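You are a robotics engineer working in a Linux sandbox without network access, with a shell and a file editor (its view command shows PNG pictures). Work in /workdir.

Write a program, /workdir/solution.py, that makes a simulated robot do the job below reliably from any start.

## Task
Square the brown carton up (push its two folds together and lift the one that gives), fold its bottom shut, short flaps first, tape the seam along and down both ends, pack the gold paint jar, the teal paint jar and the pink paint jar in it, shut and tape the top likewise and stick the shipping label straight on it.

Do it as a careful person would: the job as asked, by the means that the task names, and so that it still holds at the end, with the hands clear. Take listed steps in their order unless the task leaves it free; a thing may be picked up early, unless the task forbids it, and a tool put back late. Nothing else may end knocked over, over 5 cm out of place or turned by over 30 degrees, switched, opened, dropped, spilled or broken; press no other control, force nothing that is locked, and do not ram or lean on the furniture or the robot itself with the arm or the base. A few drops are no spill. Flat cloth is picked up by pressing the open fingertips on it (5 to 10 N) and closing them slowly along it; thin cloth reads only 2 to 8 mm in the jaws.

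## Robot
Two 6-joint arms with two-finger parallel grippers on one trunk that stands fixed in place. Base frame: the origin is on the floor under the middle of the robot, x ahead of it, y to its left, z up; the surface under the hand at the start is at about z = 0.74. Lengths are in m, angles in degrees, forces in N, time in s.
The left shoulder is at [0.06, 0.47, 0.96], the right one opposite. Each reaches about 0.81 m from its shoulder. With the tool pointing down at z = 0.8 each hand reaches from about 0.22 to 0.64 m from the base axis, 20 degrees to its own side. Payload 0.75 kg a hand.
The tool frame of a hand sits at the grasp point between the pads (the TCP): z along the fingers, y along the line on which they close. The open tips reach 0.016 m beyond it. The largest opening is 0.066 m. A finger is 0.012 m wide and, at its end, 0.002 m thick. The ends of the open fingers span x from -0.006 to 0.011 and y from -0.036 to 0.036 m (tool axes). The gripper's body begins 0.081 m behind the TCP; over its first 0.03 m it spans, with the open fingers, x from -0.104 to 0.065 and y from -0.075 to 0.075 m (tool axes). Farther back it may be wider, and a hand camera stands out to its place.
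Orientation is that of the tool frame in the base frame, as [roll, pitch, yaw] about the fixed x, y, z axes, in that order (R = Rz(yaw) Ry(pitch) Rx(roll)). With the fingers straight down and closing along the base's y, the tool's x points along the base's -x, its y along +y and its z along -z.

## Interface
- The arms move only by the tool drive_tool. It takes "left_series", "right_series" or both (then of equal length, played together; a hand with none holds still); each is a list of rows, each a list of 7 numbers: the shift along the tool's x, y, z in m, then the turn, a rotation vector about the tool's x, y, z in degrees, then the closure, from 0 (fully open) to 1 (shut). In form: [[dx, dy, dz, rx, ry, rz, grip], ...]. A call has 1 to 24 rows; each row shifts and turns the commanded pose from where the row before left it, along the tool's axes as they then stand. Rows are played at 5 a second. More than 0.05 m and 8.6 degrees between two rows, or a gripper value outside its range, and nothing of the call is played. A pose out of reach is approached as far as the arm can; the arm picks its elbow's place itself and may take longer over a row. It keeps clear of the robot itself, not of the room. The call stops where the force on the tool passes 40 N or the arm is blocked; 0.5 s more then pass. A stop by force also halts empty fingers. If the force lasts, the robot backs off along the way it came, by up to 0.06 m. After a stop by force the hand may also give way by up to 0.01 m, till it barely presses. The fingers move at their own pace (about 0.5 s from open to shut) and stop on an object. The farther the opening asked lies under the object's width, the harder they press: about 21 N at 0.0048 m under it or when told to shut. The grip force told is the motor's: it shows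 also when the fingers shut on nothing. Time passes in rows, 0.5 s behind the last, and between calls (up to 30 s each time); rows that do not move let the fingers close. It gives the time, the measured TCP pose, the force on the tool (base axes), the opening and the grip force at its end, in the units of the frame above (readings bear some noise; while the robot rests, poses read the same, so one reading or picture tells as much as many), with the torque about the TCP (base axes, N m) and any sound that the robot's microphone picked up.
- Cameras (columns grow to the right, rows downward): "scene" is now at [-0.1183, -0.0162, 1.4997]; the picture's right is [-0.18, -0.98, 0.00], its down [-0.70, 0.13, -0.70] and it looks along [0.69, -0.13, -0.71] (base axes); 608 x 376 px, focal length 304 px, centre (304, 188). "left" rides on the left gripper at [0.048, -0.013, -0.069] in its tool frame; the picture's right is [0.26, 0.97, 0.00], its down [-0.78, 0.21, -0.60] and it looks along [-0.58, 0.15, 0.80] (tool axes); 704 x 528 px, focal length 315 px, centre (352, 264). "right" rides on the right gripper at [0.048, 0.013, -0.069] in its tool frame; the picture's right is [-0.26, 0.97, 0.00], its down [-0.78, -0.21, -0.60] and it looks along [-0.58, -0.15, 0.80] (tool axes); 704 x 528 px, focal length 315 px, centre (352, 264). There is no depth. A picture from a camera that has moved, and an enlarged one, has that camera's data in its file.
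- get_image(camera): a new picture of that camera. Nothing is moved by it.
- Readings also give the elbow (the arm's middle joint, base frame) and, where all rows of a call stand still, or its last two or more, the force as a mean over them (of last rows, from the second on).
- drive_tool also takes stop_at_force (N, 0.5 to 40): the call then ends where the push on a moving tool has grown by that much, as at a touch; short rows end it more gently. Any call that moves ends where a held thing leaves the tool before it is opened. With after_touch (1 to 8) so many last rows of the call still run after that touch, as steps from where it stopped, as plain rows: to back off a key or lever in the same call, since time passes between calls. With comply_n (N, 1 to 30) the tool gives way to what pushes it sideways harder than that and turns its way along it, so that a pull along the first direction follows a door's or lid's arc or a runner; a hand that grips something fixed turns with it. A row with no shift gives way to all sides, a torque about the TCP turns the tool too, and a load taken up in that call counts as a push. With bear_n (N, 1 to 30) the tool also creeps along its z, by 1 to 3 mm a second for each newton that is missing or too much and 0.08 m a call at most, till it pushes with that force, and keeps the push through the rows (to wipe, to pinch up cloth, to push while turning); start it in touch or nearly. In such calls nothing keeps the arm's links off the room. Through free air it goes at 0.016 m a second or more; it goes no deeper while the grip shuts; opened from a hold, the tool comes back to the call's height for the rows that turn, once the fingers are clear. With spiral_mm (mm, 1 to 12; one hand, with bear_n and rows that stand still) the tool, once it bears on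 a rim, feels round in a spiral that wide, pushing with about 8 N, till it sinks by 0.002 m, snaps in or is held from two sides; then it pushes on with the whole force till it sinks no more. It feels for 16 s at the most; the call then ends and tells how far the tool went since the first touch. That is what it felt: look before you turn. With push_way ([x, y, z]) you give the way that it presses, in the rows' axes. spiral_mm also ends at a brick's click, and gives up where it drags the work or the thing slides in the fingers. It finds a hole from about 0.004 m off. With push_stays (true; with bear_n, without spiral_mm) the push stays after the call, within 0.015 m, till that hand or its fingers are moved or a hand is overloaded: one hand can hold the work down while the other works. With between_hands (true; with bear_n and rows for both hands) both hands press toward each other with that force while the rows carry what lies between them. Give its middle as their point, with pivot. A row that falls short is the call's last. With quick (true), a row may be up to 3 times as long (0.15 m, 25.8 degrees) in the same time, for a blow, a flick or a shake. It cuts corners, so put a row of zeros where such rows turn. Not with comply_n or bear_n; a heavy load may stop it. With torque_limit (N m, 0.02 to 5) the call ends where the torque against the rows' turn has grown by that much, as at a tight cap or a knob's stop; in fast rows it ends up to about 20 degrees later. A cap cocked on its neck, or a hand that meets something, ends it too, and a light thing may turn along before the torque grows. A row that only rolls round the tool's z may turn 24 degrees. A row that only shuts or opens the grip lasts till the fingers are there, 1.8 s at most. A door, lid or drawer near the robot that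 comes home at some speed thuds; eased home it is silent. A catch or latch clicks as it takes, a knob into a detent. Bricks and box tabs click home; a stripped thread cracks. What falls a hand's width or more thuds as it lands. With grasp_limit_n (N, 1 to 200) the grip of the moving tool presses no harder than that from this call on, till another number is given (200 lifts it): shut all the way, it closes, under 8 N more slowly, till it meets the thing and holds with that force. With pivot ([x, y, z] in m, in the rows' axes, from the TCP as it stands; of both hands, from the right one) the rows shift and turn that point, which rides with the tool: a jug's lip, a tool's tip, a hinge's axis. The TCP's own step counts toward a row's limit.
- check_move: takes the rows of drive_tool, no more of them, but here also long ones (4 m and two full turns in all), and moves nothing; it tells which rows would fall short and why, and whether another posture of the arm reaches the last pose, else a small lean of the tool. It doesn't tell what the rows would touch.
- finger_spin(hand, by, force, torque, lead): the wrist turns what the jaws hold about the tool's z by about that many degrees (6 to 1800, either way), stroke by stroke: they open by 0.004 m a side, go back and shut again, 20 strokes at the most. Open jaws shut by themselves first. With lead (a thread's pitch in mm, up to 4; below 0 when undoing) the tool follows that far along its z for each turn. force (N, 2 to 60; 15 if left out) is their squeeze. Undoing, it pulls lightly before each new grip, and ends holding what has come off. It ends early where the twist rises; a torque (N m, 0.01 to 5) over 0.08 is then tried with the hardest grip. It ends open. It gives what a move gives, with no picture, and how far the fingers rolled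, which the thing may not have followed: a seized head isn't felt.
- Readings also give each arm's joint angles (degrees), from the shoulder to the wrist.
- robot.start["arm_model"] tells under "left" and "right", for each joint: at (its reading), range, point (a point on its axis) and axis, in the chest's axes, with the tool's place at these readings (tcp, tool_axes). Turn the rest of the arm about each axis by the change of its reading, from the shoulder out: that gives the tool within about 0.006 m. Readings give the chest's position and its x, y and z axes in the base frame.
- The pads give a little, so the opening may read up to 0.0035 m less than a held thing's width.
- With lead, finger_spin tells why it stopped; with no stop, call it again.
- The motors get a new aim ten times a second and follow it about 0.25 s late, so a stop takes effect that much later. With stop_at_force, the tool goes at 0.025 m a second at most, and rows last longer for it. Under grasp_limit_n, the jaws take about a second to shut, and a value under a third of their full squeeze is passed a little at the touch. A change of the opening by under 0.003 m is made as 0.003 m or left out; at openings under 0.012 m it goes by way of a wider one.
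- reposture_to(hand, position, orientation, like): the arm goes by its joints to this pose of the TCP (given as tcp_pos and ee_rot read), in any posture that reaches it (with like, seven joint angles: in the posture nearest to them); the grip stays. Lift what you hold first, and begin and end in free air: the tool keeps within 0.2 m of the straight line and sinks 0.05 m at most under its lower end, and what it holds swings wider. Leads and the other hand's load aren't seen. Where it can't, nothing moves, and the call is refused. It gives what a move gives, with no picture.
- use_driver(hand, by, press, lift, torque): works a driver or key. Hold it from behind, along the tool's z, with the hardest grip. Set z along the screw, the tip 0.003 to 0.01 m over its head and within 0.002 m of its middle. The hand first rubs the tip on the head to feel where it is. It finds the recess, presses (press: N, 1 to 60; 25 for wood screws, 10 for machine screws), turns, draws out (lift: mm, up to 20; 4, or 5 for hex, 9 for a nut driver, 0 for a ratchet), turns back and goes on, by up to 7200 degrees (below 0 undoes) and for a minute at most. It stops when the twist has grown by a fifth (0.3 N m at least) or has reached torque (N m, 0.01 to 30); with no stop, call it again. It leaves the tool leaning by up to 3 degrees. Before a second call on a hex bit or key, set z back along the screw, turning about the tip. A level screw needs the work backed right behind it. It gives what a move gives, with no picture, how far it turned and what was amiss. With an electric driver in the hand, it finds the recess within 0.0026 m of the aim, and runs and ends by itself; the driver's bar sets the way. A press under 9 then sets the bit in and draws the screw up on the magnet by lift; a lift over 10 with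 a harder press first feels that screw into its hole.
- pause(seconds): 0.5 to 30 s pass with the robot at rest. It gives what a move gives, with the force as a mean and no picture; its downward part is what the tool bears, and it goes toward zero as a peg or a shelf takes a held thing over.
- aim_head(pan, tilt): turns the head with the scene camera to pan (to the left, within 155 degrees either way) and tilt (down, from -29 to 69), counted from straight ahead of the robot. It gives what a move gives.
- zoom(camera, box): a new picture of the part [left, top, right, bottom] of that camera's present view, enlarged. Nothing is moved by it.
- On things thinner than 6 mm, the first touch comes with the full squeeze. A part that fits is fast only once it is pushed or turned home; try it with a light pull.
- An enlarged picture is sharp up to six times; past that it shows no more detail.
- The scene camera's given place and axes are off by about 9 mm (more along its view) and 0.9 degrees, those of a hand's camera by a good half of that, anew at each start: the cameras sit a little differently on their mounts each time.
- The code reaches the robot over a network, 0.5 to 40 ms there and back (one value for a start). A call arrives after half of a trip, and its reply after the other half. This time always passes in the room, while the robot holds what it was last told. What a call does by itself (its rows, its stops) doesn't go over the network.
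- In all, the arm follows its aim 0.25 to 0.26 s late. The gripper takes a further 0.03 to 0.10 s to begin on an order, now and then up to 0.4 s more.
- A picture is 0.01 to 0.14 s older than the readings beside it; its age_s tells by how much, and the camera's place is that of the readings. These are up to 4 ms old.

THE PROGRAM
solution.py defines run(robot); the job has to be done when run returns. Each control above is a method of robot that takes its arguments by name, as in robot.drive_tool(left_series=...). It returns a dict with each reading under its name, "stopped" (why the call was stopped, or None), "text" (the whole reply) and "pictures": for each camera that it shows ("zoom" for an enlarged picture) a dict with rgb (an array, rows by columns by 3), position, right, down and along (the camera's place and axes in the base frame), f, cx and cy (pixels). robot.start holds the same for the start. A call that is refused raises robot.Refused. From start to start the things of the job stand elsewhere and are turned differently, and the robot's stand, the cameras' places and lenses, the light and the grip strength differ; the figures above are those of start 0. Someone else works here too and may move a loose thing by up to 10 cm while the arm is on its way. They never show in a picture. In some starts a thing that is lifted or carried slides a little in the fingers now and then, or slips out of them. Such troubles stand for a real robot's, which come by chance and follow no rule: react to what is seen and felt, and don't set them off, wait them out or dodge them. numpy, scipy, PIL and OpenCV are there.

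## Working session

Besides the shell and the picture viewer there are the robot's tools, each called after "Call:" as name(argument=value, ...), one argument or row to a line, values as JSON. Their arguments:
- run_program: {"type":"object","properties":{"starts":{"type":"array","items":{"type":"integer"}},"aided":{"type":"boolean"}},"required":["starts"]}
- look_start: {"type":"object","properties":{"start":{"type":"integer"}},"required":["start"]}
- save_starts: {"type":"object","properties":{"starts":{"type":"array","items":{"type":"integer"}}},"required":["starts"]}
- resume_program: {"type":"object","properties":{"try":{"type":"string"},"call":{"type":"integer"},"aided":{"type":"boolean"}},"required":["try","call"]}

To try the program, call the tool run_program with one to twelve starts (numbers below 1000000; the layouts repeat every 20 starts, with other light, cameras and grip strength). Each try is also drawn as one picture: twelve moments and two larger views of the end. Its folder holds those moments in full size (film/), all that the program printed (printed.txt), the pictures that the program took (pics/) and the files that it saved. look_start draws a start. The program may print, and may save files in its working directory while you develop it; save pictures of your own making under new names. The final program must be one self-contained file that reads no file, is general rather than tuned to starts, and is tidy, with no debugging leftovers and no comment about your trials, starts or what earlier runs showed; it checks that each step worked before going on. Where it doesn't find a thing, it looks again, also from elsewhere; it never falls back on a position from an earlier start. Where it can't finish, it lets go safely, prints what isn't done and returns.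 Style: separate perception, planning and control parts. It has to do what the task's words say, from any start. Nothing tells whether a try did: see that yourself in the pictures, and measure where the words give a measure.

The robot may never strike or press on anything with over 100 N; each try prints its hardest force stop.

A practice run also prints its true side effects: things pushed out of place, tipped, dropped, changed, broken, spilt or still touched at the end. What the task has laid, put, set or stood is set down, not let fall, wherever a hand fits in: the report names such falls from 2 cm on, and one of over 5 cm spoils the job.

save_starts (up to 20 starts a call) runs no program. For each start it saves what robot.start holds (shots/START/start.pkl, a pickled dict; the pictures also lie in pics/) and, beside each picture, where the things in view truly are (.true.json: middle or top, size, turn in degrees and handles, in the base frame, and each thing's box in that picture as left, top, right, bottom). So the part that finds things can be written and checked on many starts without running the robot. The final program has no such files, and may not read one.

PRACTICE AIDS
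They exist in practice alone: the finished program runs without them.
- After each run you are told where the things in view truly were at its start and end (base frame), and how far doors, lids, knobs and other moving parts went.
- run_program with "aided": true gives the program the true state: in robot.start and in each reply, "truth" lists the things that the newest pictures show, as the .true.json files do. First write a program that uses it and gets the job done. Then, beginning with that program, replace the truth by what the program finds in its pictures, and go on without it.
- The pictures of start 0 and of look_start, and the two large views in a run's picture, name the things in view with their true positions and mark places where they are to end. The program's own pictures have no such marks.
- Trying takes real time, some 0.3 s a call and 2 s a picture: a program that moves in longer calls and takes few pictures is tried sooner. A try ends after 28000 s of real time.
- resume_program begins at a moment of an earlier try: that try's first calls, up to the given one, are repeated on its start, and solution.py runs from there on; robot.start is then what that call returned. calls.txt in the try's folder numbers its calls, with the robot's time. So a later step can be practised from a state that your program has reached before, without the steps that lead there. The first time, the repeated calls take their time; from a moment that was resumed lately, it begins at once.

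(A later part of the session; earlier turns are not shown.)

View /workdir/runs/109_start62/pics/590_right.png

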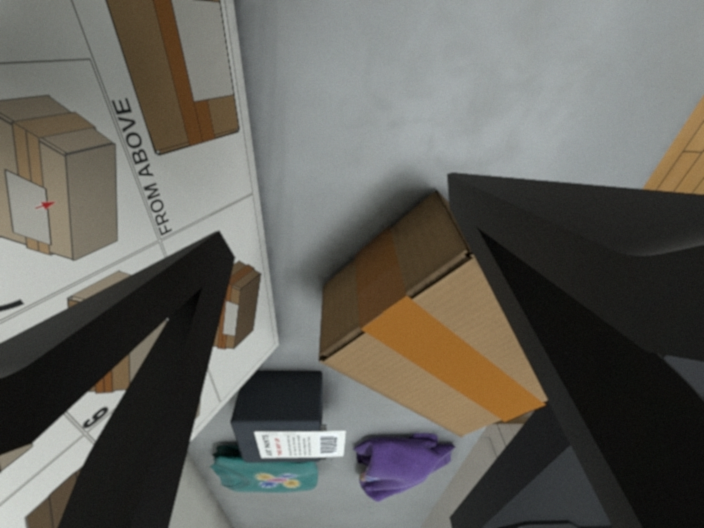

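```bash
cd /workdir && cat src/f_job.py
```

```text
# =====================================================================================================
# The job
# =====================================================================================================

ATTEMPTS = 4


def seen(thing, name):
    if thing is None:
        raise Trouble(f"the {name} is not to be seen")
    return thing


def require(condition, complaint):
    if not condition:
        raise Trouble(complaint)


def is_near(carton, other):
    return norm(carton.p - other.p) < 0.015 and abs(carton.heading - other.heading) < 6


class Job:
    """Each step begins and ends with the arms parked, looks before it acts and checks what came of it."""

    def __init__(self, robot):
        self.arms, self.eyes = Arms(robot), Eyes(robot)
        self.carton = Carton(0.35, -0.1, roll=LYING, skew=FLAT_SKEW)
        self.jars, self.packed, self.overbends = {}, [], list(OVERBENT_SKEWS)
        self.gun = self.gun_home = self.grip = self.jar_home = self.label = self.overview = None
        self.furniture, self.table_edge, self.gun_drift = [], 0.0, np.zeros(3)

    def steps(self):
        return [("look over the table", self.survey),
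                *((f"move the {colour} jar aside", self.clear_jar, colour) for colour in JARS),
                ("open the carton", self.open_carton),
                ("stand the carton up", self.stand_up),
                ("square the carton", self.set_square),
                ("fold the bottom's short flaps", self.fold_shorts),
                ("shut and tape the bottom", self.shut_and_tape),
                ("tip the carton on its side", self.tip_over),
                ("stand the carton on its bottom", self.stand_up),
                *((f"pack the {colour} jar", self.pack_jar, colour) for colour in JARS),
                ("set the carton for taping", self.set_square),
                ("fold the top's short flaps", self.fold_shorts),
                ("shut and tape the top", self.shut_and_tape),
                ("stick the label on", self.stick_label),
                ("leave the tape gun in its place", self.tidy_gun)]

    # ----- looking ------------------------------------------------------------------------------------

    def room(self, *more):
        jars = [part for colour, jar in self.jars.items() if colour not in self.packed for part in placed(jar, JAR)]
        shape = self.furniture + placed(self.label, FEEDER) + placed(self.gun or self.gun_home, GUN) + jars + list(more)
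        return Room(shape, self.table_edge)

    def find(self, name, finder, radius, near):
        """Looks with the head and, if that won't do, with each hand that has nothing else to do."""
        found = self.eyes.find(finder, radius, near)
        for hand in self.arms.parked():
            if found is None:
                self.arms.approach(OPEN, **{hand: [lookout(hand)]})
                found = finder(self.eyes.from_hand(hand))
                self.arms.park(hand)
        return seen(found, name)

    def see_carton(self, *others):
        """Finds the carton, in the state that it should be in or with one of these changes."""
        states = dict.fromkeys([self.carton, *(self.carton.but(**changes) for changes in others)])
        self.carton = self.find("carton", lambda view: find_carton(view, *states), 0.27, self.carton.p)
        return self.carton

    def glimpse_carton(self):
        """With the hands over it. Gives the view too."""
        view = self.eyes.close_up(self.carton.p, 0.27)
        return fit_carton(view, view.evidence("brown"), self.carton)[0], view

    def carton_stayed(self):
        carton, view = self.glimpse_carton()
        require(is_near(carton, self.carton), "the carton was moved")
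        return view

    def see_jar(self, colour):
        near = self.jars[colour].p if colour in self.jars else None
        self.jars[colour] = self.find(f"{colour} jar", lambda view: find_jar(view, colour), 0.16, near)
        return self.jars[colour].p

    def see_gun(self):
        self.gun = self.find("tape gun", find_gun, 0.25, self.gun and self.gun.p)
        return self.gun

    def see_grip(self):
        tool = self.arms.pose("right")
        view = self.eyes.close_up(tool @ SWUNG_GRIP.inverse() @ (-0.1, 0.03, 0), 0.17)
        self.grip = seen(find_grip(view, tool), "tape gun in the hand")

    def see_label(self):
        near = self.label and self.label.p
        self.label = self.find("label on its feeder", lambda view: find_label(view, FEEDER_TOP, near=near), 0.14, near)
        return self.label

    def survey(self):
        self.arms.park()
        ahead = self.eyes.calibrate()
        self.overview = self.eyes.wide(30, 55)
        self.table_edge = find_table_edge(ahead)
        leaflet = find_leaflet(ahead, self.table_edge)
        self.furniture = cloths(self.overview) + (placed(leaflet, LEAFLET_BULK) if leaflet else [])
        for colour in JARS:
            if (jar := find_jar(ahead, colour)) is not None:
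                self.jars[colour] = jar
        self.label, self.gun = find_label(ahead, FEEDER_TOP), find_gun(ahead)
        self.see_label()
        self.gun_home = self.see_gun()

    # ----- the jars -----------------------------------------------------------------------------------

    def take_jar(self, colour, grip, later):
        """Takes the jar by its lid; grip gives the hand's pose for a jar's foot and a height above it."""
        arms, foot = self.arms, self.jars[colour].p
        arms.approach(OPEN, left=[grip(foot, 0.1), grip(foot, 0), *later])
        arms.move(left=grip(foot, 0.04))
        arms.settle("left")
        jar = find_jar(self.eyes.from_hand("left"), colour, foot)
        require(jar is not None and norm(jar.p - foot) < 0.04, "the jar was moved")
        foot = foot + 0.8 * (jar.p - foot)
        arms.move(left=[grip(foot, 0.04), grip(foot, 0.03), grip(foot, 0), SHUT, SHUT], step=0.015)
        arms.hold("left", "jar")
        self.jar_home = grip(foot, 0)
        return foot

    def clear_jar(self, colour):
        foot = self.see_jar(colour)
        if foot[1] > 0.3:
            return
        spot = seen(plan_parking(self.room(), lambda point: bare_table(self.overview, point), foot), "free place for a jar")
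        tilt = tilt_for("left", foot, spot)

        def grip(place, up):
            return jar_grip(place, bearing("left", place), tilt, up)

        foot = self.take_jar(colour, grip, [grip(spot, 0)])
        self.arms.move(left=[grip(foot, 0.085), grip(spot, 0.085)])
        self.jars[colour] = Pose(spot)
        self.set_jar_down(grip(spot, 0))
        self.arms.park("left")

    def set_jar_down(self, grip):
        self.arms.move(left=grip.shifted(0, 0, 0.02))
        self.arms.move(left=[grip.shifted(0, 0, -0.003), OPEN, OPEN, grip.shifted(0, 0, 0.05)], step=0.01)

    def pack_jar(self, colour):
        carton, foot, berth = self.see_carton(), self.see_jar(colour), BERTHS[len(self.packed)]
        require(norm((foot - carton.p)[:2]) > 0.09, "the jar is in the carton, but not in its place")
        entry, end = berth[:2]
        azimuth = plan_jar_azimuth(self.room(), carton, berth, foot)

        def grip(place, up):
            return jar_grip(place, azimuth, berth[3], up)

        way = [grip(foot, 0.19), in_berth(carton, berth, entry, 0.19)]
        self.take_jar(colour, grip, way)
        self.arms.move(left=way)
        self.arms.settle("left")
        hanging = way[-1].p - (JAR_GRIP + 0.004) * UP
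        miss = seen(find_carried_jar(self.carton_stayed(), colour, hanging), "jar in the hand") - hanging
        aim = carton.at(carton.place - 0.85 * miss)
        self.arms.move(left=[in_berth(aim, berth, entry, up) for up in (0.17, 0.035)], step=0.02)
        self.arms.move(left=[in_berth(aim, berth, spot, 0.011) for spot in (entry, end)], step=0.006)
        self.arms.move(left=[in_berth(aim, berth, end, -0.002), closure(0.058)], step=0.004)
        self.arms.move(left=[in_berth(aim, berth, spot, up) for spot, up in ((end, 0.036), (entry, 0.056), (entry, 0.16))],
                       step=0.015)
        require(lies_in(self.eyes.from_hand("left"), colour, carton), "the jar is not in the carton")
        self.packed.append(colour)
        self.arms.park("left")

    # ----- squaring the carton up ---------------------------------------------------------------------

    def clamp_folds(self, floor, stances):
        """Puts the shut fingers against both folds. Gives, for each hand, the carton's floor as that hand feels it."""
        arms = self.arms

        def beside(z, floors):
            return both(lambda hand: beside_fold(floors[hand], hand, 0.018, z[hand] if isinstance(z, dict) else z, stances))

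        floors = both(lambda hand: floor)
        arms.approach(SHUT, **both(lambda hand: [beside(z, floors)[hand] for z in (0.07, 0)]))
        self.carton_stayed()
        arms.move(**beside(0.022, floors))
        arms.settle(*HANDS)
        arms.move(**beside(0.012, floors))
        arms.feel(0.035, left=-UP, right=-UP)
        floors = both(lambda hand: floor.shifted(0, 0, arms.tip(hand)[2] - TABLE))
        require(all(abs(each.p[2] - TABLE) < 0.018 for each in floors.values()), "a hand came down on something")
        arms.move(**beside({"left": 0.0005, "right": 0.0065}, floors), step=0.005)
        arms.feel(0.04, together=True, **both(lambda hand: -SIDE[hand] * floor.R[:, 1]))
        return both(lambda hand: floors[hand] @ Pose(
            (0, (floor.inverse() @ arms.tip(hand))[1] - fold_y(hand) - SIDE[hand] * 0.0013, 0)))

    def slide_flat(self, room, flat, goal):
        stances, along = plan_sliding(room, flat, goal)
        self.clamp_folds(flat.floor @ Pose((along, 0, 0)), stances)
        held = both(lambda hand: flat.floor.inverse() @ self.arms.want(hand).shifted(0, 0, 0.001))
        self.carton = goal
        self.arms.move(**both(lambda hand: [step.floor @ held[hand] for step in turning(flat, goal)]), step=0.012, swing=3)
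        self.arms.move(**both(lambda hand: [goal.floor @ held[hand].shifted(0, SIDE[hand] * 0.02, up) for up in (0, 0.04)]))
        self.arms.park()
        require(norm(self.see_carton().p - goal.p) < 0.03, "the carton did not slide along")

    def prise(self, floor, height, force):
        """Pushes the right fold at that height and lifts it. Gives the height and the push with which it gave, or None."""
        arms, z, push = self.arms, height, 0.01

        def span():
            return norm(arms.tip("left") - arms.tip("right"))

        for _ in range(4):
            arms.move(right=[on_arc(floor, 0, y, z=z + up) for y, up in ((-0.012, 0.004), (-0.012, 0), (0.006, 0))], step=0.005)
            miss = (floor.inverse() @ arms.tip("right"))[2] - height
            if abs(miss) < 0.0005:
                break
            z -= 0.7 * miss
        while True:
            arms.move(right=on_arc(floor, 0, push, z=z + 0.015), step=0.004)
            missing = force + arms.force("right") @ floor.R[:, 1]
            if missing < 2 or push > 0.04:
                break
            push += np.clip(missing / 2000, 0.002, 0.006)
        flat = span()
        arms.move(right=[on_arc(floor, 14, push - 0.001, z=z), on_arc(floor, 23, push - 0.006, z=z)], step=0.008)
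        if flat - span() > 0.003:
            return z, push
        arms.move(right=[on_arc(floor, 14, push - 0.006, z=z), on_arc(floor, 4, 0.004, z=z)], step=0.008)
        return None

    def open_carton(self):
        """Slides the flat carton to where both hands get at it, pushes its folds together and bends it past square."""
        arms, room = self.arms, self.room()
        if self.see_carton({"skew": FLAT_SKEW}).skew < 50:
            return
        goal, along = plan_opening(room, self.carton)
        if goal is not self.carton:
            self.slide_flat(room, self.carton, goal)
        flat = self.carton
        floors = self.clamp_folds(flat.floor @ Pose((along, 0, 0)), OPENING_STANCES)
        arms.move(left=beside_fold(floors["left"], "left", 0, -0.0005))
        tries = (self.prise(floors["right"], height, force) for height, force in
                 ((0.007, 22), (0.0083, 22), (0.0057, 22), (0.0043, 22), (0.0075, 28), (0.0095, 28), (0.005, 28)))
        z, push = seen(next(filter(None, tries), None), "fold that gives")

        def right(*points):
            return [on_arc(floors["right"], *point, z=z) for point in points]

        def left(*points):
            return [raising(floors["left"], *point) for point in points]

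        arms.move(right=right((32, push / 2), (45, 0.007), (58, 0.005, 0.002), (66, 0.003, 0.003), (80, 0.002, 0.003)), step=0.008)
        arms.move(left=left((80, 0.015), (80, 0.035), (80, 0.06)), step=0.006)
        arms.move(left=left((92, 0.06), (104, 0.06), (115, 0.06), (104, 0.045), (92, 0.02), (80, 0)),
                  right=right(*((angle, 0.002, 0.004) for angle in (92, 104, 115, 104, 92, 80))), step=0.008)
        arms.move(right=right((66, 0.002, 0.003), (58, 0, 0.002), (50, -0.004), (50, -0.03)), step=0.008)
        arms.move(left=beside_fold(floors["left"], "left", 0.025, 0.02))
        arms.park()
        self.carton = flat.skewed(LEANING_SKEW)
        require(abs(self.see_carton().skew) < 50, "the carton fell flat again")

    def shove(self, lying, by):
        arms, hand = self.arms, "left" if lying.y > 0 else "right"
        way = [shoving(lying, *point) for point in ((-0.02, 0.05), (-0.02,), (by,), (by - 0.02,), (by - 0.02, 0.05))]
        arms.approach(OPEN, **{hand: way})
        self.carton_stayed()
        self.carton = shoved(lying, by)
        arms.move(**{hand: way}, step=0.012)
        arms.park(hand)
        return self.see_carton()

    def stand_up(self):
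        arms, room, lying = self.arms, self.room(), self.see_carton({"roll": LYING})
        if lying.roll == STANDING:
            return
        by, _ = plan_shove(room, lying)
        lying = self.shove(lying, by) if by else lying
        standing = plan_standing(room, lying)
        way_to, way_round = standing_up(lying, standing)
        arms.approach(OPEN, left=way_to + way_round)
        arms.move(left=way_to[1])
        arms.settle("left")
        self.carton_stayed()
        arms.move(left=[way_to[2], SHUT, SHUT, *way_round[:2]], step=0.01, swing=5)
        arms.hold("left", "carton")
        self.carton = standing
        arms.move(left=way_round[2:], step=0.012, swing=5)
        arms.feel(0.05, left=-UP)
        arms.move(left=[OPEN, OPEN, arms.want("left").shifted(0, 0, 0.055)], step=0.012)
        arms.park("left")
        require(self.see_carton({"roll": LYING}).roll == STANDING, "the carton does not stand")

    def set_square(self):
        """Holds the standing carton by its short flaps, bends out what skew it has and carries it to where it is taped."""
        arms, carton, room = self.arms, self.see_carton(), self.room()
        goal = plan_taping(room, carton.but(skew=0.0) if carton.may_shear else carton)
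        way = turning(carton, goal, 4)
        if carton.skew > SQUARE_SKEW and self.overbends:
< truncated lines 304-364 >
...hing((-15, 0.06), (115,)))
        arms.move(**pushing((-15, 0.04)))
        arms.settle(*HANDS)
        self.carton_stayed()
        arms.move(**pushing(*((angle,) for angle in (-15, 0, 15, 30, 45, 60, 75, 90, 103, 116, 90, 60)), (45, 0.03)), step=0.008)
        self.carton = carton.but(flaps=(60, 0))
        arms.move(**pinching((-0.02, 0.065), OPEN, (-0.01, 0.055)), step=0.015)
        arms.move(**pinching((-0.012, 0.01), (-0.016, -0.025), closure(0.04), (-0.008, -0.025), closure(0.025), (-0.004, -0.025),
                             SHUT, SHUT), step=0.008)
        pinched = all(0.0025 < arms.opening(hand) < 0.011 for hand in HANDS)
        arms.move(**pinching(closure(0.03), (-0.01, -0.025), OPEN, (-0.016, -0.025), (-0.016, 0.09)), step=0.008)
        arms.park()
        self.carton = carton.but(flaps=SHORTS_IN)
        require(pinched, "a short flap was not pinched")

    def fold_longs(self, carton):
        """Both hands fold the long flaps to a roof; the left one, its jaws astride the ridge, presses that flat and holds it."""
        arms, angles = self.arms, (-18, 0, 12, 24, 36, 48, 58)
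        left = [push_long(carton, "left", angle + np.interp(angle, (0, 24), (0, 8))) for angle in angles]
        right = [push_long(carton, "right", angle) for angle in angles]
        arms.approach({"left": OPEN, "right": closure(HOLDING_GAP)}, left=[left[0].shifted(0.06 * UP), *left, on_seam(carton, 0, 0)],
                      right=[right[0].shifted(0.06 * UP), *right])
        arms.move(left=left[0].shifted(0.04 * UP), right=right[0].shifted(0.04 * UP))
        arms.settle(*HANDS)
        self.carton_stayed()
        arms.move(left=left, right=right, step=0.007)
        arms.move(left=[on_seam(carton, -0.004, 0.024), on_seam(carton, -0.002, 0.012)], step=0.006, swing=4)
        arms.move(right=right[-1] @ Pose((0, 0, -0.07)), step=0.012)
        arms.move(left=(on_seam(carton, 0, -0.014), closure(HOLDING_GAP)), step=0.006)
        arms.park("right")
        self.carton = carton.but(flaps=FLAPS_SHUT, skew=0.0)
        return self.see_carton()

    def hover_over_gun(self):
        """Gives the gun once it has stayed where it was seen. If someone has moved it, that is its place from then on."""
        for _ in range(ATTEMPTS):
            before, gun = self.gun, self.see_gun()
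            if before is not None and norm(gun.p - before.p) > 0.025:
                self.gun_home = gun
            down, rise, _ = gun_pickup(gun)
            self.arms.approach(OPEN, right=[down[0].shifted(0, 0, 0.04), *down, *rise])
            self.arms.move(right=down[0].toward(down[1], 0.15))
            self.arms.settle("right")
            if filled(self.eyes.close_up(gun.p, 0.25), "vivid", placed(gun, GUN_ROLL + GUN_RED)) > 0.7:
                return gun
            self.arms.park("right")
        raise Trouble("the tape gun does not stay in its place")

    def take_gun(self):
        arms = self.arms
        down, rise, spin = gun_pickup(self.hover_over_gun())
        self.gun = None
        arms.move(right=down[1], step=0.015)
        pressed = max(0.0, -arms.lag("right")[2] - 0.003)
        arms.move(right=[down[1].shifted(0, 0, pressed), SHUT, SHUT])
        arms.hold("right", "tape gun")
        arms.move(right=rise, step=0.015)
        arms.move(right=spin, step=0.025, swing=7)

    def return_gun(self):
        """Allows for how far from its place the gun ended before."""
        arms = self.arms
        down, rise, spin = gun_pickup(self.gun_home.shifted(-self.gun_drift), askew=10)
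        way = spin[::-1] + [rise[-1], down[1].shifted(0, 0, 0.07)]
        arms.glide(right=[posture_for("right", way + [down[1]])])
        arms.move(right=way[1:], step=0.025, swing=7)
        arms.move(right=down[1].shifted(0, 0, 0.002), step=0.008)
        arms.move(right=[OPEN, OPEN, down[0], down[0].shifted(0, 0, 0.05)], step=0.015)
        arms.park("right")
        self.gun = self.gun_home
        self.gun_drift = np.clip(self.gun_drift + self.see_gun() @ GUN_MIDDLE - self.gun_home @ GUN_MIDDLE, -0.03, 0.03)

    def tidy_gun(self):
        def in_place():
            off = self.gun_home.inverse() @ self.gun
            return norm(off @ GUN_MIDDLE - GUN_MIDDLE) < 0.038 and abs(off.yaw) < 26

        if not in_place():
            self.take_gun()
            self.return_gun()
        require(in_place(), "the tape gun is not back in its place")

    def roll(self, carton, *points, step=0.005):
        """Takes the roller through the points and gives what was heard: the tape rips wherever it takes hold."""
        heard = len(self.arms.sounds)
        self.arms.move(right=[taping(carton, self.grip, *point) for point in points], step=step, swing=3)
        return self.arms.sounds[heard:]

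    def press(self, carton, points, where):
        """Goes on through the points till the tape takes hold, and gives that point."""
        point = next((point for point in points if "rip" in self.roll(carton, point)), None)
        require(point is not None, f"the tape did not stick to the {where}")
        return point

    def tape_far_wall(self, carton):
        """Presses the tape on, rolls it down the wall and up to the edge, and ends over the top."""
        roll, self.grip = partial(self.roll, carton), SWUNG_GRIP
        self.arms.glide(right=[posture_for("right", [taping(carton, self.grip, *point) for point in TAPE_ROUTE])])
        roll((0.16, 0.04, -20), step=0.02)
        self.see_grip()
        roll((0.16, 0.04, -25), (0.155, -0.012, -25), step=0.02)
        self.see_grip()
        roll((0.15, -0.018, -25))
        along, *_ = self.press(carton, [(u, -0.018, -25) for u in np.arange(0.118, 0.07, -0.005)], "far wall")
        for push in (0.004, 0.009, 0.014):
            roll((along - push, -0.018, -25), (along - push, -0.034, -25))
            roll((along - push, -0.016, -25))
            held = "rip" in roll((along - push, 0.016, -25))
            roll((0.13, 0.022, -25), step=0.01)
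            if held:
                break
            roll((0.145, 0.02, -25), (0.14, -0.018, -25), step=0.01)
        roll((0.13, 0.04, -20), (0.112, 0.045, -5), (0.1, 0.045, 8), step=0.01)

    def tape_top(self, carton):
        """On the way the left hand leaves the seam to the roller and rests lightly beside it."""
        arms, roll = self.arms, partial(self.roll, carton)

        def roll_to(along, z):
            return self.press(carton, [(along, z - deeper, 8) for deeper in (0, 0.005, 0.01)], "top")[1]

        self.see_grip()
        roll((0.09, 0.03, 8), step=0.01)
        along, z, _ = self.press(carton, [(0.09 - 0.003 * k, 0.008 - 0.005 * k, 8) for k in range(7)], "top")
        roll((along, z - 0.005, 8))
        z = roll_to(0.04, z - 0.005)
        arms.move(left=[arms.want("left").shifted(0, 0, 0.03), SHUT, beside_seam(carton, -0.04, 0.08, 0.045),
                        beside_seam(carton, 0, 0.08, 0.04)], step=0.015)
        z = roll_to(-0.03, roll_to(0.005, z))
        arms.move(left=[beside_seam(carton, 0, 0.05, up) for up in (0.038, 0.025)], step=0.008)
        arms.feel(0.05, left=-UP)
        arms.move(left=arms.want("left").shifted(0, 0, -0.004))
        roll((-0.095, roll_to(-0.065, z), 8))
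        roll((-0.1, 0.03, 8), (-0.12, 0.033, 25), (-0.138, 0.028, 50), (-0.137, 0.015, 64), step=0.008)

    def tape_near_wall(self, carton, began):
        """Rolling down this wall cuts the tape off; till then it must have held together."""
        roll = partial(self.roll, carton)
        self.see_grip()
        roll((-0.137, 0.012, 64), (-0.127, -0.008, 68), step=0.008)
        points = [(-0.105 + 0.01 * k, -0.004 + 0.0055 * k, 70 + 2 * k, 0.003 + 0.004 * k) for k in range(5)]
        along, z, *stance = self.press(carton, points, "near wall")
        whole = "snap" not in self.arms.sounds[began:]
        any("snap" in roll((along, z - down, *stance)) for down in (0.02, 0.032, 0.044))
        roll((-0.13, 0, 68), (-0.15, 0.04, 40), (-0.16, 0.06, 15), step=0.01)
        roll((-0.1, 0.1, 0), (0.06, 0.12, -10), step=0.02)
        return whole

    def shut_and_tape(self):
        arms, carton = self.arms, self.fold_longs(self.see_carton({"flaps": SHORTS_IN}, {"flaps": HALF_SHUT}))
        self.take_gun()
        self.tape_far_wall(carton)
        began = len(arms.sounds)
        self.tape_top(carton)
        whole = self.tape_near_wall(carton, began)
        arms.move(left=[beside_seam(carton, 0, 0.055, 0.028), (beside_seam(carton, 0, 0.06, 0.05), OPEN), OPEN], step=0.01)
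        arms.park("left")
        self.return_gun()
        carton = self.see_carton({"flaps": HALF_SHUT})
        require(whole, "the tape tore off")
        require(is_taped(self.eyes.close_up(carton.p, 0.18), carton), "the tape does not run along the seam and down the wall")
        if carton.is_tube:
            self.carton = lying_after(carton)

    # ----- the label ----------------------------------------------------------------------------------

    def take_label(self, label, tilt, azimuth):
        """Feels for the feeder's top and front, then pinches the end that juts out. Gives what the arm's reading is off by."""
        arms, off = self.arms, np.zeros(3)

        def grip(**offsets):
            return label_grip(label.shifted(off), tilt, azimuth=azimuth, **offsets)

        arms.approach(SHUT, left=label_route(label, self.carton, tilt, azimuth))
        arms.move(left=grip(along=0.03, up=0.04))
        arms.settle("left")
        arms.move(left=grip(along=0.03, up=0.02), step=0.008)
        arms.feel(0.05, left=-UP)
        off += UP * (arms.tip("left")[2] - FEEDER_TOP - 0.007)
        arms.move(left=[grip(along=0.03, up=0.015), grip(along=-0.045, up=0.015), closure(0.035), grip(along=-0.045)], step=0.015)
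        arms.settle("left")
        arms.move(left=grip(along=0.004), step=0.008)
        arms.feel(0.045, left=label.R[:, 0])
        off += label.R[:, 0] * ((arms.pose("left").p - grip().p) @ label.R[:, 0] - 0.0195)
        arms.move(left=[grip(along=0.003), SHUT, SHUT], step=0.008)
        arms.move(left=[grip(along=-back, up=up) for back, up in
                        ((0, 0.008), (0.01, 0.015), (0.03, 0.02), (0.06, 0.03), (0.11, 0.05))], step=0.005)
        arms.move(left=grip(along=-0.11, up=0.11))
        return off

    def aim_label(self, correction, azimuth):
        """Holds the label over the carton and sets it straight by eye. Gives the correction to the hand's pose for that."""
        for _ in range(ATTEMPTS):
            shown = label_shown(self.carton)
            self.arms.move(left=laying(shown, correction, azimuth), step=0.012, swing=4)
            self.arms.settle("left")
            carton, _ = self.glimpse_carton()
            if not is_near(carton, self.carton):
                self.carton = carton
                continue
            miss = seen(find_hanging_label(self.eyes.close_up(carton.rim.p, 0.14), label_pinch(shown)), "label in the hand")
            correction = miss.inverse() @ correction
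            if norm(miss.p) < 0.005 and norm(turn_of(miss.R)) < 3.5:
                break
        return correction

    def stick_label(self):
        """The left hand lays the label on, far end first; the right one tacks that end and then presses the rest down."""
        arms, label, carton = self.arms, self.see_label(), self.see_carton()
        room = Room(self.furniture + [carton.shape.reshape(-1, 3)], self.table_edge)
        tilt, azimuth = plan_label(room, label, carton)
        correction = self.aim_label(Pose(self.take_label(label, tilt, azimuth) @ label.R), azimuth)
        place = label_place(self.carton)

        def grips(*points):
            return [laying(place, correction, azimuth, *point) for point in points]

        arms.move(left=grips((0.017, 0.07), (0.015, 0.05), (0.011, 0.04), (0.007, 0.028), (0.004, 0.015), (0.003, 0.01)), step=0.005)
        arms.feel(0.03, left=-UP)
        arms.move(left=arms.want("left").shifted(0, 0, 0.005))
        arms.approach(SHUT, right=[on_label(place, 0.04, 0, 0.05)])
        arms.move(right=on_label(place, 0.04, 0, 0.018))
        arms.feel(0.04, right=-UP)
        down = (place.inverse() @ arms.want("right") @ FINGERTIP)[2] - 0.001
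        arms.move(left=[(arms.want("left").shifted(0, 0, 0.005), closure(0.012)), *grips((-0.012, 0.01), (-0.04, 0.014))], step=0.005)
        arms.move(left=grips((-0.08, 0.05)))
        arms.park("left")
        for spot in ((0, 0), (-0.04, 0.02), (-0.04, -0.018), (0.04, -0.018), (0.04, 0.02)):
            arms.move(right=[arms.want("right").shifted(0, 0, 0.02), *(on_label(place, *spot, z) for z in (down + 0.02, down))], step=0.008)
        arms.move(right=arms.want("right").shifted(0, 0, 0.04))
        arms.park("right")
        stuck = find_label(self.eyes.close_up(place.p, 0.14), place.p[2], (place.yaw,), place.p)
        require(stuck is not None and abs(wrap(stuck.yaw - place.yaw, 180)) < 10 and norm(stuck.p - place.p) < 0.02,
                "the label is not straight on the carton")

    # ----- the whole ----------------------------------------------------------------------------------

    def let_go(self):
        """Puts back a jar or the tape gun, leaves anything else where it is, and parks the arms."""
        arms = self.arms
        arms.relax()
        if arms.holds("right") == "tape gun":
            arms.move(right=arms.want("right").shifted(unit(arms.want("right").p - self.carton.p) * 0.03 + 0.08 * UP), step=0.015)
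        if arms.holds("left") == "jar":
            height = max(arms.want("left").p[2], self.jar_home.p[2] + 0.19)
            arms.move(left=[Pose((*pose.p[:2], height), pose.R) for pose in (arms.want("left"), self.jar_home)])
            self.set_jar_down(self.jar_home)
        free = [hand for hand in HANDS if arms.holds(hand) != "tape gun" and hand not in arms.parked()]
        if free:
            arms.move(**{hand: [closure(min(FULL_OPENING, arms.opening(hand) + 0.008))] * 2 for hand in free})
            with suppress(Trouble):
                arms.move(**{hand: arms.want(hand) @ Pose((0, 0, -0.04)) for hand in free}, step=0.012)
            arms.park(*free)
        if arms.holds("right"):
            self.return_gun()

    def succeeds(self, name, step, *arguments):
        try:
            step(*arguments)
            return True
        except (Trouble, self.arms.robot.Refused) as trouble:
            print(f"Trying to {name}: {trouble}.")
            return False

    def attempt(self, *step):
        for _ in range(ATTEMPTS):
            if self.succeeds(*step):
                return True
            if not any(self.succeeds("let go", self.let_go) for _ in range(ATTEMPTS)):
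                break
        return False


def run(robot):
    job = Job(robot)
    steps = job.steps()
    while steps and job.attempt(*steps[0]):
        del steps[0]
    print("Not done: " + ", ".join(name for name, *_ in steps) + "." if steps else "The carton is packed, taped and labelled.")
```

```bash
cd /workdir && cat src/c_percept.py
```

```text
# =====================================================================================================
# Perception
# =====================================================================================================

# hue, its tolerance, and the ranges of saturation and of brightness; the table is grey with brightness 1
COLOURS = {
    "card": (31, 13, (0.22, 0.61), (0.15, 9)),
    "tape": (30, 6.5, (0.6, 9), (0.25, 9)),
    "brown": (31, 13, (0.22, 9), (0.15, 9)),
    "gold": (43, 6.5, (0.5, 9), (0.5, 9)),
    "teal": (177, 20, (0.33, 9), (0.3, 9)),
    "pink": (331, 16, (0.42, 9), (0.4, 9)),
    "red": (3, 13, (0.42, 9), (0.3, 9)),
    "vivid": (0, 999, (0.33, 9), (0.25, 9)),
    "white": (0, 999, (-9, 0.15), (1.25, 9)),
    "grey": (0, 999, (-9, 0.13), (0.68, 1.3)),
    "dark": (0, 999, (-9, 0.28), (-9, 0.6)),
}


def ramp(excess, width):
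    return np.clip(0.5 + excess / width, 0, 1)


class View:
    """A picture with the camera that took it."""

    def __init__(self, picture, mount=Pose((0, 0, 0)), grey=128.0):
        self.picture = picture
        self.pose = Pose(picture["position"], np.column_stack([picture[k] for k in ("right", "down", "along")])) @ mount
        self.focal, self.centre = picture["f"], vec(picture["cx"], picture["cy"]) - 0.5
        self.size = vec(*picture["rgb"].shape[1::-1])
        self.grey = grey

    @cached_property
    def hsv(self):
        balanced = cv2.GaussianBlur(np.float32(self.picture["rgb"] / self.grey), (0, 0), 0.7)
        return cv2.split(cv2.cvtColor(balanced, cv2.COLOR_RGB2HSV))

    def pixels(self, points):
        seen = (np.asarray(points) - self.pose.p) @ self.pose.R
        return self.centre + self.focal * seen[..., :2] / np.maximum(seen[..., 2:], 1e-3)

    def on_level(self, pixels, z):
        """Where the rays through the pixels meet a level."""
        flat = (np.asarray(pixels, float) - self.centre) / self.focal
        rays = np.concatenate([flat, np.ones_like(flat[..., :1])], -1) @ self.pose.R.T
        return self.pose.p + rays * (z - self.pose.p[2]) / rays[..., 2:]

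    def scale(self, point):
        """Pixels to a metre at a point."""
        return self.focal / ((np.asarray(point) - self.pose.p) @ self.pose.R[:, 2])

    def colour(self, name):
        """From 0 to 1 for each pixel."""
        hue, tolerance, *ranges = COLOURS[name]
        match = ramp(tolerance - np.abs(wrap(self.hsv[0] - hue)), 4)
        for channel, (low, high) in zip(self.hsv[1:], ranges):
            match = match * ramp(np.minimum(channel - low, high - channel), 0.1)
        return np.float32(match)

    def mask(self, shape):
        mask = np.zeros(self.picture["rgb"].shape[:2], np.uint8)
        for part in shape:
            corners = np.int32(np.clip(self.pixels(part), -9000, 9000) * 16)
            cv2.fillConvexPoly(mask, cv2.convexHull(corners), 1, cv2.LINE_8, 4)
        return mask

    def at(self, image, points, outside=0.0):
        """The values of an image of this view at points of the room."""
        return sample(image, self.pixels(points), outside)

    def evidence(self, name):
        """1 where a thing of that colour is, -1 where it is not, 0 where an arm may hide it."""
        return (2 * self.colour(name) - 1) * (1 - self.colour("dark"))


def sample(image, pixels, outside=0.0):
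    return ndimage.map_coordinates(image, [pixels[..., 1], pixels[..., 0]], order=1, cval=outside)


def covered(view, evidence, shape):
    mask = view.mask(shape)
    return cv2.mean(evidence, mask)[0] * cv2.countNonZero(mask)


def climb(score, guess, steps, halvings=5):
    """Pattern search for the numbers with the highest score."""
    best, steps = vec(*guess), vec(*steps)
    top = score(best)
    ways = list(np.eye(len(best)))
    ways += [a + sign * b for k, a in enumerate(ways) for b in ways[:k] for sign in (1, -1)]
    for _ in range(halvings + 1):
        for _ in range(12):
            before = top
            for way in ways:
                for sign in (1, -1):
                    while (tried := score(best + sign * way * steps)) > top:
                        best, top = best + sign * way * steps, tried
            if top == before:
                break
        steps = steps / 2
    return best, top


def filled(view, name, shape):
    """The share of a shape's unhidden part that has the colour."""
    mask = view.mask(shape)
    return cv2.mean(view.colour(name), mask)[0] / max(1e-3, cv2.mean(1 - view.colour("dark") * (1 - view.colour(name)), mask)[0])


# ----- the scene camera's mount and colours -----------------------------------------------------------

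def plate_edges():
    """Points on the rear and side edges of the robot's own base plate, and the ways out from them."""
    rear = [((PLATE_REAR, y, PLATE_TOP), (-1, 0, 0)) for y in np.linspace(-0.585, 0.585, 70)]
    sides = [((x, s * PLATE_SIDE, PLATE_TOP), (0, s, 0)) for x in np.linspace(-0.23, -0.08, 25) for s in (1, -1)]
    return (np.array(column, float) for column in zip(*rear, *sides))


def edges_seen(view, reach):
    """The plate's edge points that show as a step from dark to bright, with their pixels and normals."""
    points, ways = plate_edges()
    pixels = view.pixels(points)
    along = view.pixels(points + 0.001 * np.cross(UP, ways)) - pixels
    along /= np.linalg.norm(along, axis=1, keepdims=True) + 1e-9
    normal = along[:, ::-1] * (-1, 1)
    offsets = np.arange(-reach, reach + 0.1, 0.25)
    across = pixels[:, None] + offsets[:, None] * normal[:, None]
    bright = np.float32(view.picture["rgb"].max(2))
    profile = np.mean([sample(bright, across + k * along[:, None], np.nan) for k in (-1, 0, 1)], 0)
    slope = ndimage.gaussian_filter1d(profile, 3, axis=1, order=1, mode="nearest")
    found = []
    for k in np.flatnonzero(np.isfinite(profile).all(1)):
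        peak = slope[k].argmax()
        if 8 <= peak < len(offsets) - 8 and profile[k, peak + 8] > 1.4 * profile[k, peak - 8]:
            before, top, after = slope[k, peak - 1:peak + 2]
            offset = offsets[peak] + 0.125 * (before - after) / (before - 2 * top + after - 1e-9)
            found.append((*points[k], *(pixels[k] + offset * normal[k]), *normal[k]))
    return np.reshape(found, (-1, 7))


def mount_from(pictures):
    """How the scene camera truly sits on its mount, from pictures of the base plate."""
    usual = vec(0.006, 0.006, 0.009, 0.6, 0.6, 0.6)
    numbers = np.zeros(6)

    def mount(x):
        return Pose(x[:3], turn(x[3:]))

    for reach in (16, 7, 4):
        seen = [edges_seen(View(picture, mount(numbers)), reach * picture["f"] / 250) for picture in pictures]

        def misses(x):
            gaps = [np.sum((View(picture, mount(x)).pixels(rows[:, :3]) - rows[:, 3:5]) * rows[:, 5:], 1)
                    for picture, rows in zip(pictures, seen)]
            return np.concatenate([*gaps, 0.25 * x / usual])

        numbers = optimize.least_squares(misses, numbers, loss="cauchy", f_scale=reach / 10, x_scale=usual).x
    return mount(numbers)


def table_grey(view):
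    """The colour of the bare table in this camera."""
    points = block(np.linspace(0.2, 0.6, 40), np.linspace(-0.7, 0.8, 150), (TABLE,))
    colours = np.stack([view.at(np.float32(channel), points) for channel in cv2.split(view.picture["rgb"])], -1)
    pale = colours[colours.min(1) > 0.75 * colours.max(1)]
    return np.median(pale[pale.max(1) > 0.8 * np.median(pale)], 0) if len(pale) > 20 else view.grey


# ----- the things -------------------------------------------------------------------------------------

def blobs(view, mask, z, least):
    """The middles, on a level, of the patches of at least that area (m2) over the table; the largest first."""
    _, _, stats, middles = cv2.connectedComponentsWithStats(np.uint8(mask > 0.5))
    found = [(area / view.scale(point) ** 2, point)
             for area, point in zip(stats[1:, cv2.CC_STAT_AREA], view.on_level(middles[1:], z))]
    return [point for area, point in sorted(found, key=lambda blob: -blob[0])
            if area > least and 0.17 < point[0] < 0.8 and abs(point[1]) < 0.9]


def find_jar(view, colour, near=None, foot=TABLE):
    """The foot of the upright jar of that colour, or None. Its label is left out, and its colour must end with it."""
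    match, evidence = view.colour(colour), view.evidence(colour)
    top, around = [cylinder(0, 0, 0.023, (0.044, JAR_HEIGHT))], [cylinder(0, 0, 0.035, (-0.004, 0.072))]

    def quality(x):
        jar = Pose((*x, foot))
        inside, ring = view.mask(placed(jar, top)), view.mask(placed(jar, around)) & ~view.mask(placed(jar, JAR))
        return cv2.mean(evidence, inside)[0] - 1.5 * cv2.mean(match, ring)[0]

    points = blobs(view, match, foot + 0.05, 0.0005)[:4] if near is None else [near]
    fits = [climb(quality, point[:2], (0.008, 0.008), 4) for point in points]
    place, best = max(fits, key=lambda result: result[1], default=(None, 0))
    return Pose((*place, foot)) if best > 0.45 else None


def find_carried_jar(view, colour, near):
    """The foot of the jar that hangs in a hand, on the level of the point near which it is; or None."""
    evidence = view.colour(colour) - 0.2 * view.colour("card")
    fits = [climb(lambda x: covered(view, evidence, placed(Pose((*x, near[2])), JAR)), near[:2] + (ahead, 0), (0.008, 0.008), 4)
            for ahead in (-0.02, 0, 0.02)]
    place, score = max(fits, key=lambda result: result[1])
    return vec(*place, near[2]) if score > (JAR_RADIUS * view.scale(near)) ** 2 else None


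def fit_on_table(view, layers, starts, height=0.0, steps=(0.016, 0.016, 8)):
    """The place and yaw at which the shapes of the layers, each with its evidence, fit best."""
    def score(x):
        return sum(covered(view, evidence, placed(on_table(*x, height), shape)) for evidence, shape in layers)

    rough = max((climb(score, start, steps, 1) for start in starts), key=lambda result: result[1])[0]
    return on_table(*climb(score, rough, np.divide(steps, 4), 3)[0], height)


def find_gun(view):
    """The frame of the tape gun as it lies, or None."""
    rolls = blobs(view, view.colour("tape"), TABLE + 0.04, 0.002)
    starts = [(*(roll - rz(yaw) @ (-0.11, 0.058, 0))[:2], yaw) for roll in rolls[:3] for yaw in (-30, 10, 50)]
    if not starts:
        return None
    body = np.maximum(view.evidence("tape"), view.evidence("red"))
    gun = fit_on_table(view, [(view.evidence("red"), GUN_RED), (body, GUN_ROLL)], starts, GUN_AXIS_HEIGHT)
    return gun if filled(view, "red", placed(gun, GUN_RED)) > 0.7 else None


def find_grip(view, tool):
    """How the tape gun stands to the hand's reading, as the tool's pose in the gun's frame; or None.

    A picture does not tell how far off a thing is; that is settled by how much each number usually varies.
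    """
    usual = vec(0.018, 0.003, 0.004, 2.5, 2.5, 1, 0.5)
    brown, tape, red = (view.evidence(name) for name in ("brown", "tape", "red"))
    layers = [(np.maximum(brown, red), GUN_ROLL), (tape, GUN_STRIP), (red, GUN_RED)]

    def gun(x):
        grip = TAKING_GRIP.toward(SWUNG_GRIP, 0.5 + x[6])
        return tool @ Pose((0, 0, 0), grip.R.T) @ Pose(x[:3], turn(x[3:6])) @ Pose(-grip.p)

    def score(x):
        area = sum(covered(view, evidence, placed(gun(x), shape)) for evidence, shape in layers) / view.scale(tool.p) ** 2
        return area - 0.0001 * np.sum((x / usual) ** 2)

    best = max((climb(score, np.r_[np.zeros(6), swing], usual, 3) for swing in (-0.5, 0.5)), key=lambda result: result[1])[0]
    return gun(best).inverse() @ tool if filled(view, "vivid", placed(gun(best), GUN_ROLL + GUN_RED)) > 0.7 else None


def fit_carton(view, evidence, guess, free_skew=False, reach=0.016):
    """The carton that covers the evidence best near a guess, and its score in pixels."""
    def carton(x):
        heading = guess.heading + wrap(x[2] - guess.heading, 180)
        return guess.but(x=x[0], y=x[1], heading=heading, skew=x[3] if free_skew else guess.skew)

    count = 4 if free_skew else 3
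    smooth = cv2.GaussianBlur(evidence, (0, 0), 0.0015 * view.scale(guess.pose.p))
    best, score = climb(lambda x: covered(view, smooth, carton(x).shape), (*guess.place, guess.skew)[:count],
                        (reach, reach, 6, 6)[:count], 4)
    return carton(best), score


def belied(view, carton):
    """Whether the upper side looks wrong for the carton's state. An open end is dark, and the bottom has tape on it."""
    patch = on_table(*carton.place) @ block((-0.05, 0.05), (-0.06, 0.06), (carton.shape[..., 2].max() - TABLE,))
    dark = np.quantile(view.at(view.hsv[2], np.linspace(np.linspace(*patch[:2], 12), np.linspace(*patch[2:], 12), 12)), 0.3) < 0.82
    if carton.roll == STANDING:
        return dark == (carton.flaps == FLAPS_SHUT)
    return dark or (filled(view, "tape", [patch]) > 0.2) != (carton.roll == UPSIDE_DOWN)


def find_carton(view, expected, *others):
    """The carton in the state that fits best, near where it is expected or at any patch of card; or None."""
    evidence = view.evidence("brown")
    elsewhere = (point[:2] for point in blobs(view, view.colour("card"), expected.p[2], 0.015)[:3])
    for x, y in (expected.p[:2], *elsewhere):
        fits = [fit_carton(view, evidence, guess.but(x=x, y=y), guess.may_shear) for guess in (expected, *others)]
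        merits = [score * (1 + 0.03 * (k == 0) - 0.2 * belied(view, fit)) for k, (fit, score) in enumerate(fits)]
        carton, score = fits[np.argmax(merits)]
        inside = view.mask(carton.shape)
        around = view.mask(carton.p + 1.2 * (carton.shape - carton.p)) - inside
        if (carton.x > 0.22 and score > 0.35 * inside.sum() and filled(view, "brown", carton.shape) > 0.85
                and cv2.mean(view.colour("card"), around)[0] < 0.35):
            return carton
    return None


def is_taped(view, carton):
    """Whether tape, which is richer in colour than the card beside it, runs along the seam and down the near wall."""
    pieces = [block((u, u + 0.04), (-0.006, 0.006), (CARD,)) for u in np.arange(-0.1, 0.08, 0.04)]
    pieces += [block((-LENGTH / 2 - CARD,), (-0.006, 0.006), (-0.03, -0.01))]
    right, seam, left = (vec(*(cv2.mean(view.hsv[1], view.mask([carton.rim @ (piece + (0, y, 0))]))[0] for piece in pieces))
                         for y in (-0.055, 0, 0.055))
    return all(seam > 0.6 * (left + right))


def lies_in(view, colour, carton):
    """Whether a fair part of a jar of that colour shows within the carton."""
    inside = carton.pose @ block((-0.06, 0.06), (-WIDTH / 2, WIDTH / 2), (-DEPTH / 2, 0.02))
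    return covered(view, view.colour(colour), [inside]) > 0.6 * (JAR_RADIUS * view.scale(carton.p)) ** 2


def bare_table(view, spot):
    return filled(view, "grey", [cylinder(spot[0], spot[1], 0.05, (TABLE,))])


def cloths(view):
    """The rough bulk of each brightly coloured thing on the table."""
    vivid = np.uint8(view.colour("vivid") * (1 - view.colour("brown")) > 0.5)
    shape = []
    for outline in cv2.findContours(vivid, cv2.RETR_EXTERNAL, cv2.CHAIN_APPROX_SIMPLE)[0]:
        points = view.on_level(cv2.convexHull(outline)[:, 0], TABLE + 0.02)
        middle = points.mean(0)
        if cv2.contourArea(outline) > 0.007 * view.scale(middle) ** 2 and 0.2 < middle[0] < 0.8:
            shape.append(points + 0.03 * UP)
    return shape


def paper(view):
    """White paper, its print included."""
    size = 2 * int(0.006 * view.scale((0.5, 0, TABLE))) + 1
    closed = cv2.morphologyEx(np.uint8(view.colour("white") > 0.5), cv2.MORPH_CLOSE, np.ones((size, size)))
    return np.maximum(view.colour("white"), np.float32(cv2.erode(np.uint8(ndimage.binary_fill_holes(closed)), None)))


def find_label(view, z, yaws=(-25, 0, 25), near=None):
    """The frame of the label where it lies level, x along it, or None."""
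    sheet = paper(view)
    best, found = 0.6, None
    for middle in blobs(view, sheet, z, 0.003)[:5]:
        if near is not None and norm(middle[:2] - near[:2]) > 0.12:
            continue
        label = fit_on_table(view, [(2 * sheet - 1, LABEL)], [(*middle[:2], yaw) for yaw in yaws], z - TABLE, (0.008, 0.008, 8))
        inside = view.mask(placed(label, LABEL))
        ring = view.mask(placed(label, [LABEL[0] * 1.3])) - inside
        quality = cv2.mean(sheet, inside)[0] - cv2.mean(sheet, ring)[0]
        if quality > best:
            best, found = quality, label
    return found


def find_hanging_label(view, pinch):
    """How far the label's pinched end is off across, in yaw and in roll, as a pose in the pinch's frame; or None."""
    sheet, usual = paper(view), vec(0.008, 0.015, 5, 5, 3)
    evidence = np.maximum(2 * sheet - 1, view.colour("dark") - 1)

    def score(x):
        shape = drooping_label(pinch @ Pose((x[0], x[1], 0), rz(x[2]) @ rx(x[3])), x[4])
        return covered(view, evidence, shape) / view.scale(pinch.p) ** 2 - 0.00001 * np.sum((x / usual) ** 2)

    best, area = climb(score, np.zeros(5), usual, 4)
    return Pose((0, best[1], 0), rz(best[2]) @ rx(best[3])) if area > 0.2 * LABEL_LENGTH * LABEL_WIDTH else None


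def find_leaflet(view, table_edge):
    """The middle of the foot of the leaflet that stands behind the work, x toward its back, or None."""
    foot = on_table(table_edge + 0.36, 0)
    sheet = paper(view) * view.mask(placed(foot, [LEAFLET[0] * (1, 3, 1)]))
    starts = [(foot.p[0], middle[1], 0) for middle in blobs(view, sheet, TABLE + 0.13, 0.03)]
    return fit_on_table(view, [(2 * sheet - 1, LEAFLET)], starts) if starts else None


def find_table_edge(view):
    """How far ahead the table begins."""
    xs = np.arange(0.2, 0.36, 0.004)
    top = np.maximum(view.colour("grey"), view.colour("white"))
    bare = np.array([np.quantile(view.at(top, block((x,), np.linspace(-0.45, 0.45, 60), (TABLE,))), 0.8) for x in xs])
    return xs[np.flatnonzero(np.r_[True, bare[1:] < 0.7])[-1]]


class Eyes:
    """Takes the pictures."""

    HEAD, NECK = vec(-0.207, 0, 1.49), 0.083
    SECTORS = ((0, 52), (-30, 52), (30, 52))

    def __init__(self, robot):
        self.robot, self.mount, self.grey, self.last = robot, Pose((0, 0, 0)), 128.0, None
        self.hand_greys = {hand: table_grey(View(robot.start["pictures"][hand])) for hand in HANDS}

    def picture(self, camera):
        return self.robot.get_image(camera=camera)["pictures"][camera]

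    def wide(self, pan, tilt):
        self.robot.aim_head(pan=pan, tilt=tilt)
        self.last = View(self.picture("scene"), self.mount, self.grey)
        return self.last

    def calibrate(self):
        self.mount = mount_from([self.wide(pan, 66).picture for pan in (-130, -70, 70, 130)])
        self.grey = table_grey(self.wide(*self.SECTORS[0]))
        return View(self.last.picture, self.mount, self.grey)

    def close_up(self, point, radius):
        """An enlarged view of what lies within the radius of the point."""
        way = point - self.HEAD
        out = norm(way[:2]) - self.NECK
        self.robot.aim_head(pan=float(atan(way[1], way[0])), tilt=float(min(69, atan(-way[2], out))))
        middle = self.last.size / 2
        half = middle * min(1, radius * self.last.focal / np.hypot(out, way[2]) / middle[1])
        box = [int(round(edge)) for edge in (*(middle - half), *(middle + half))]
        return View(self.robot.zoom(camera="scene", box=box)["pictures"]["zoom"], self.mount, self.grey)

    def from_hand(self, hand):
        return View(self.picture(hand), grey=self.hand_greys[hand])

    def find(self, finder, radius, near=None):
        """What the finder makes of a close look: near a point first, then wherever a wide look shows the thing."""
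        found = None if near is None else finder(self.close_up(near, radius))
        if found is not None and norm((found.p - near)[:2]) < radius / 3:
            return found
        for sector in self.SECTORS:
            found = found or finder(self.wide(*sector))
            if found is not None and (found := finder(self.close_up(found.p, radius))) is not None:
                return found
        return None
```

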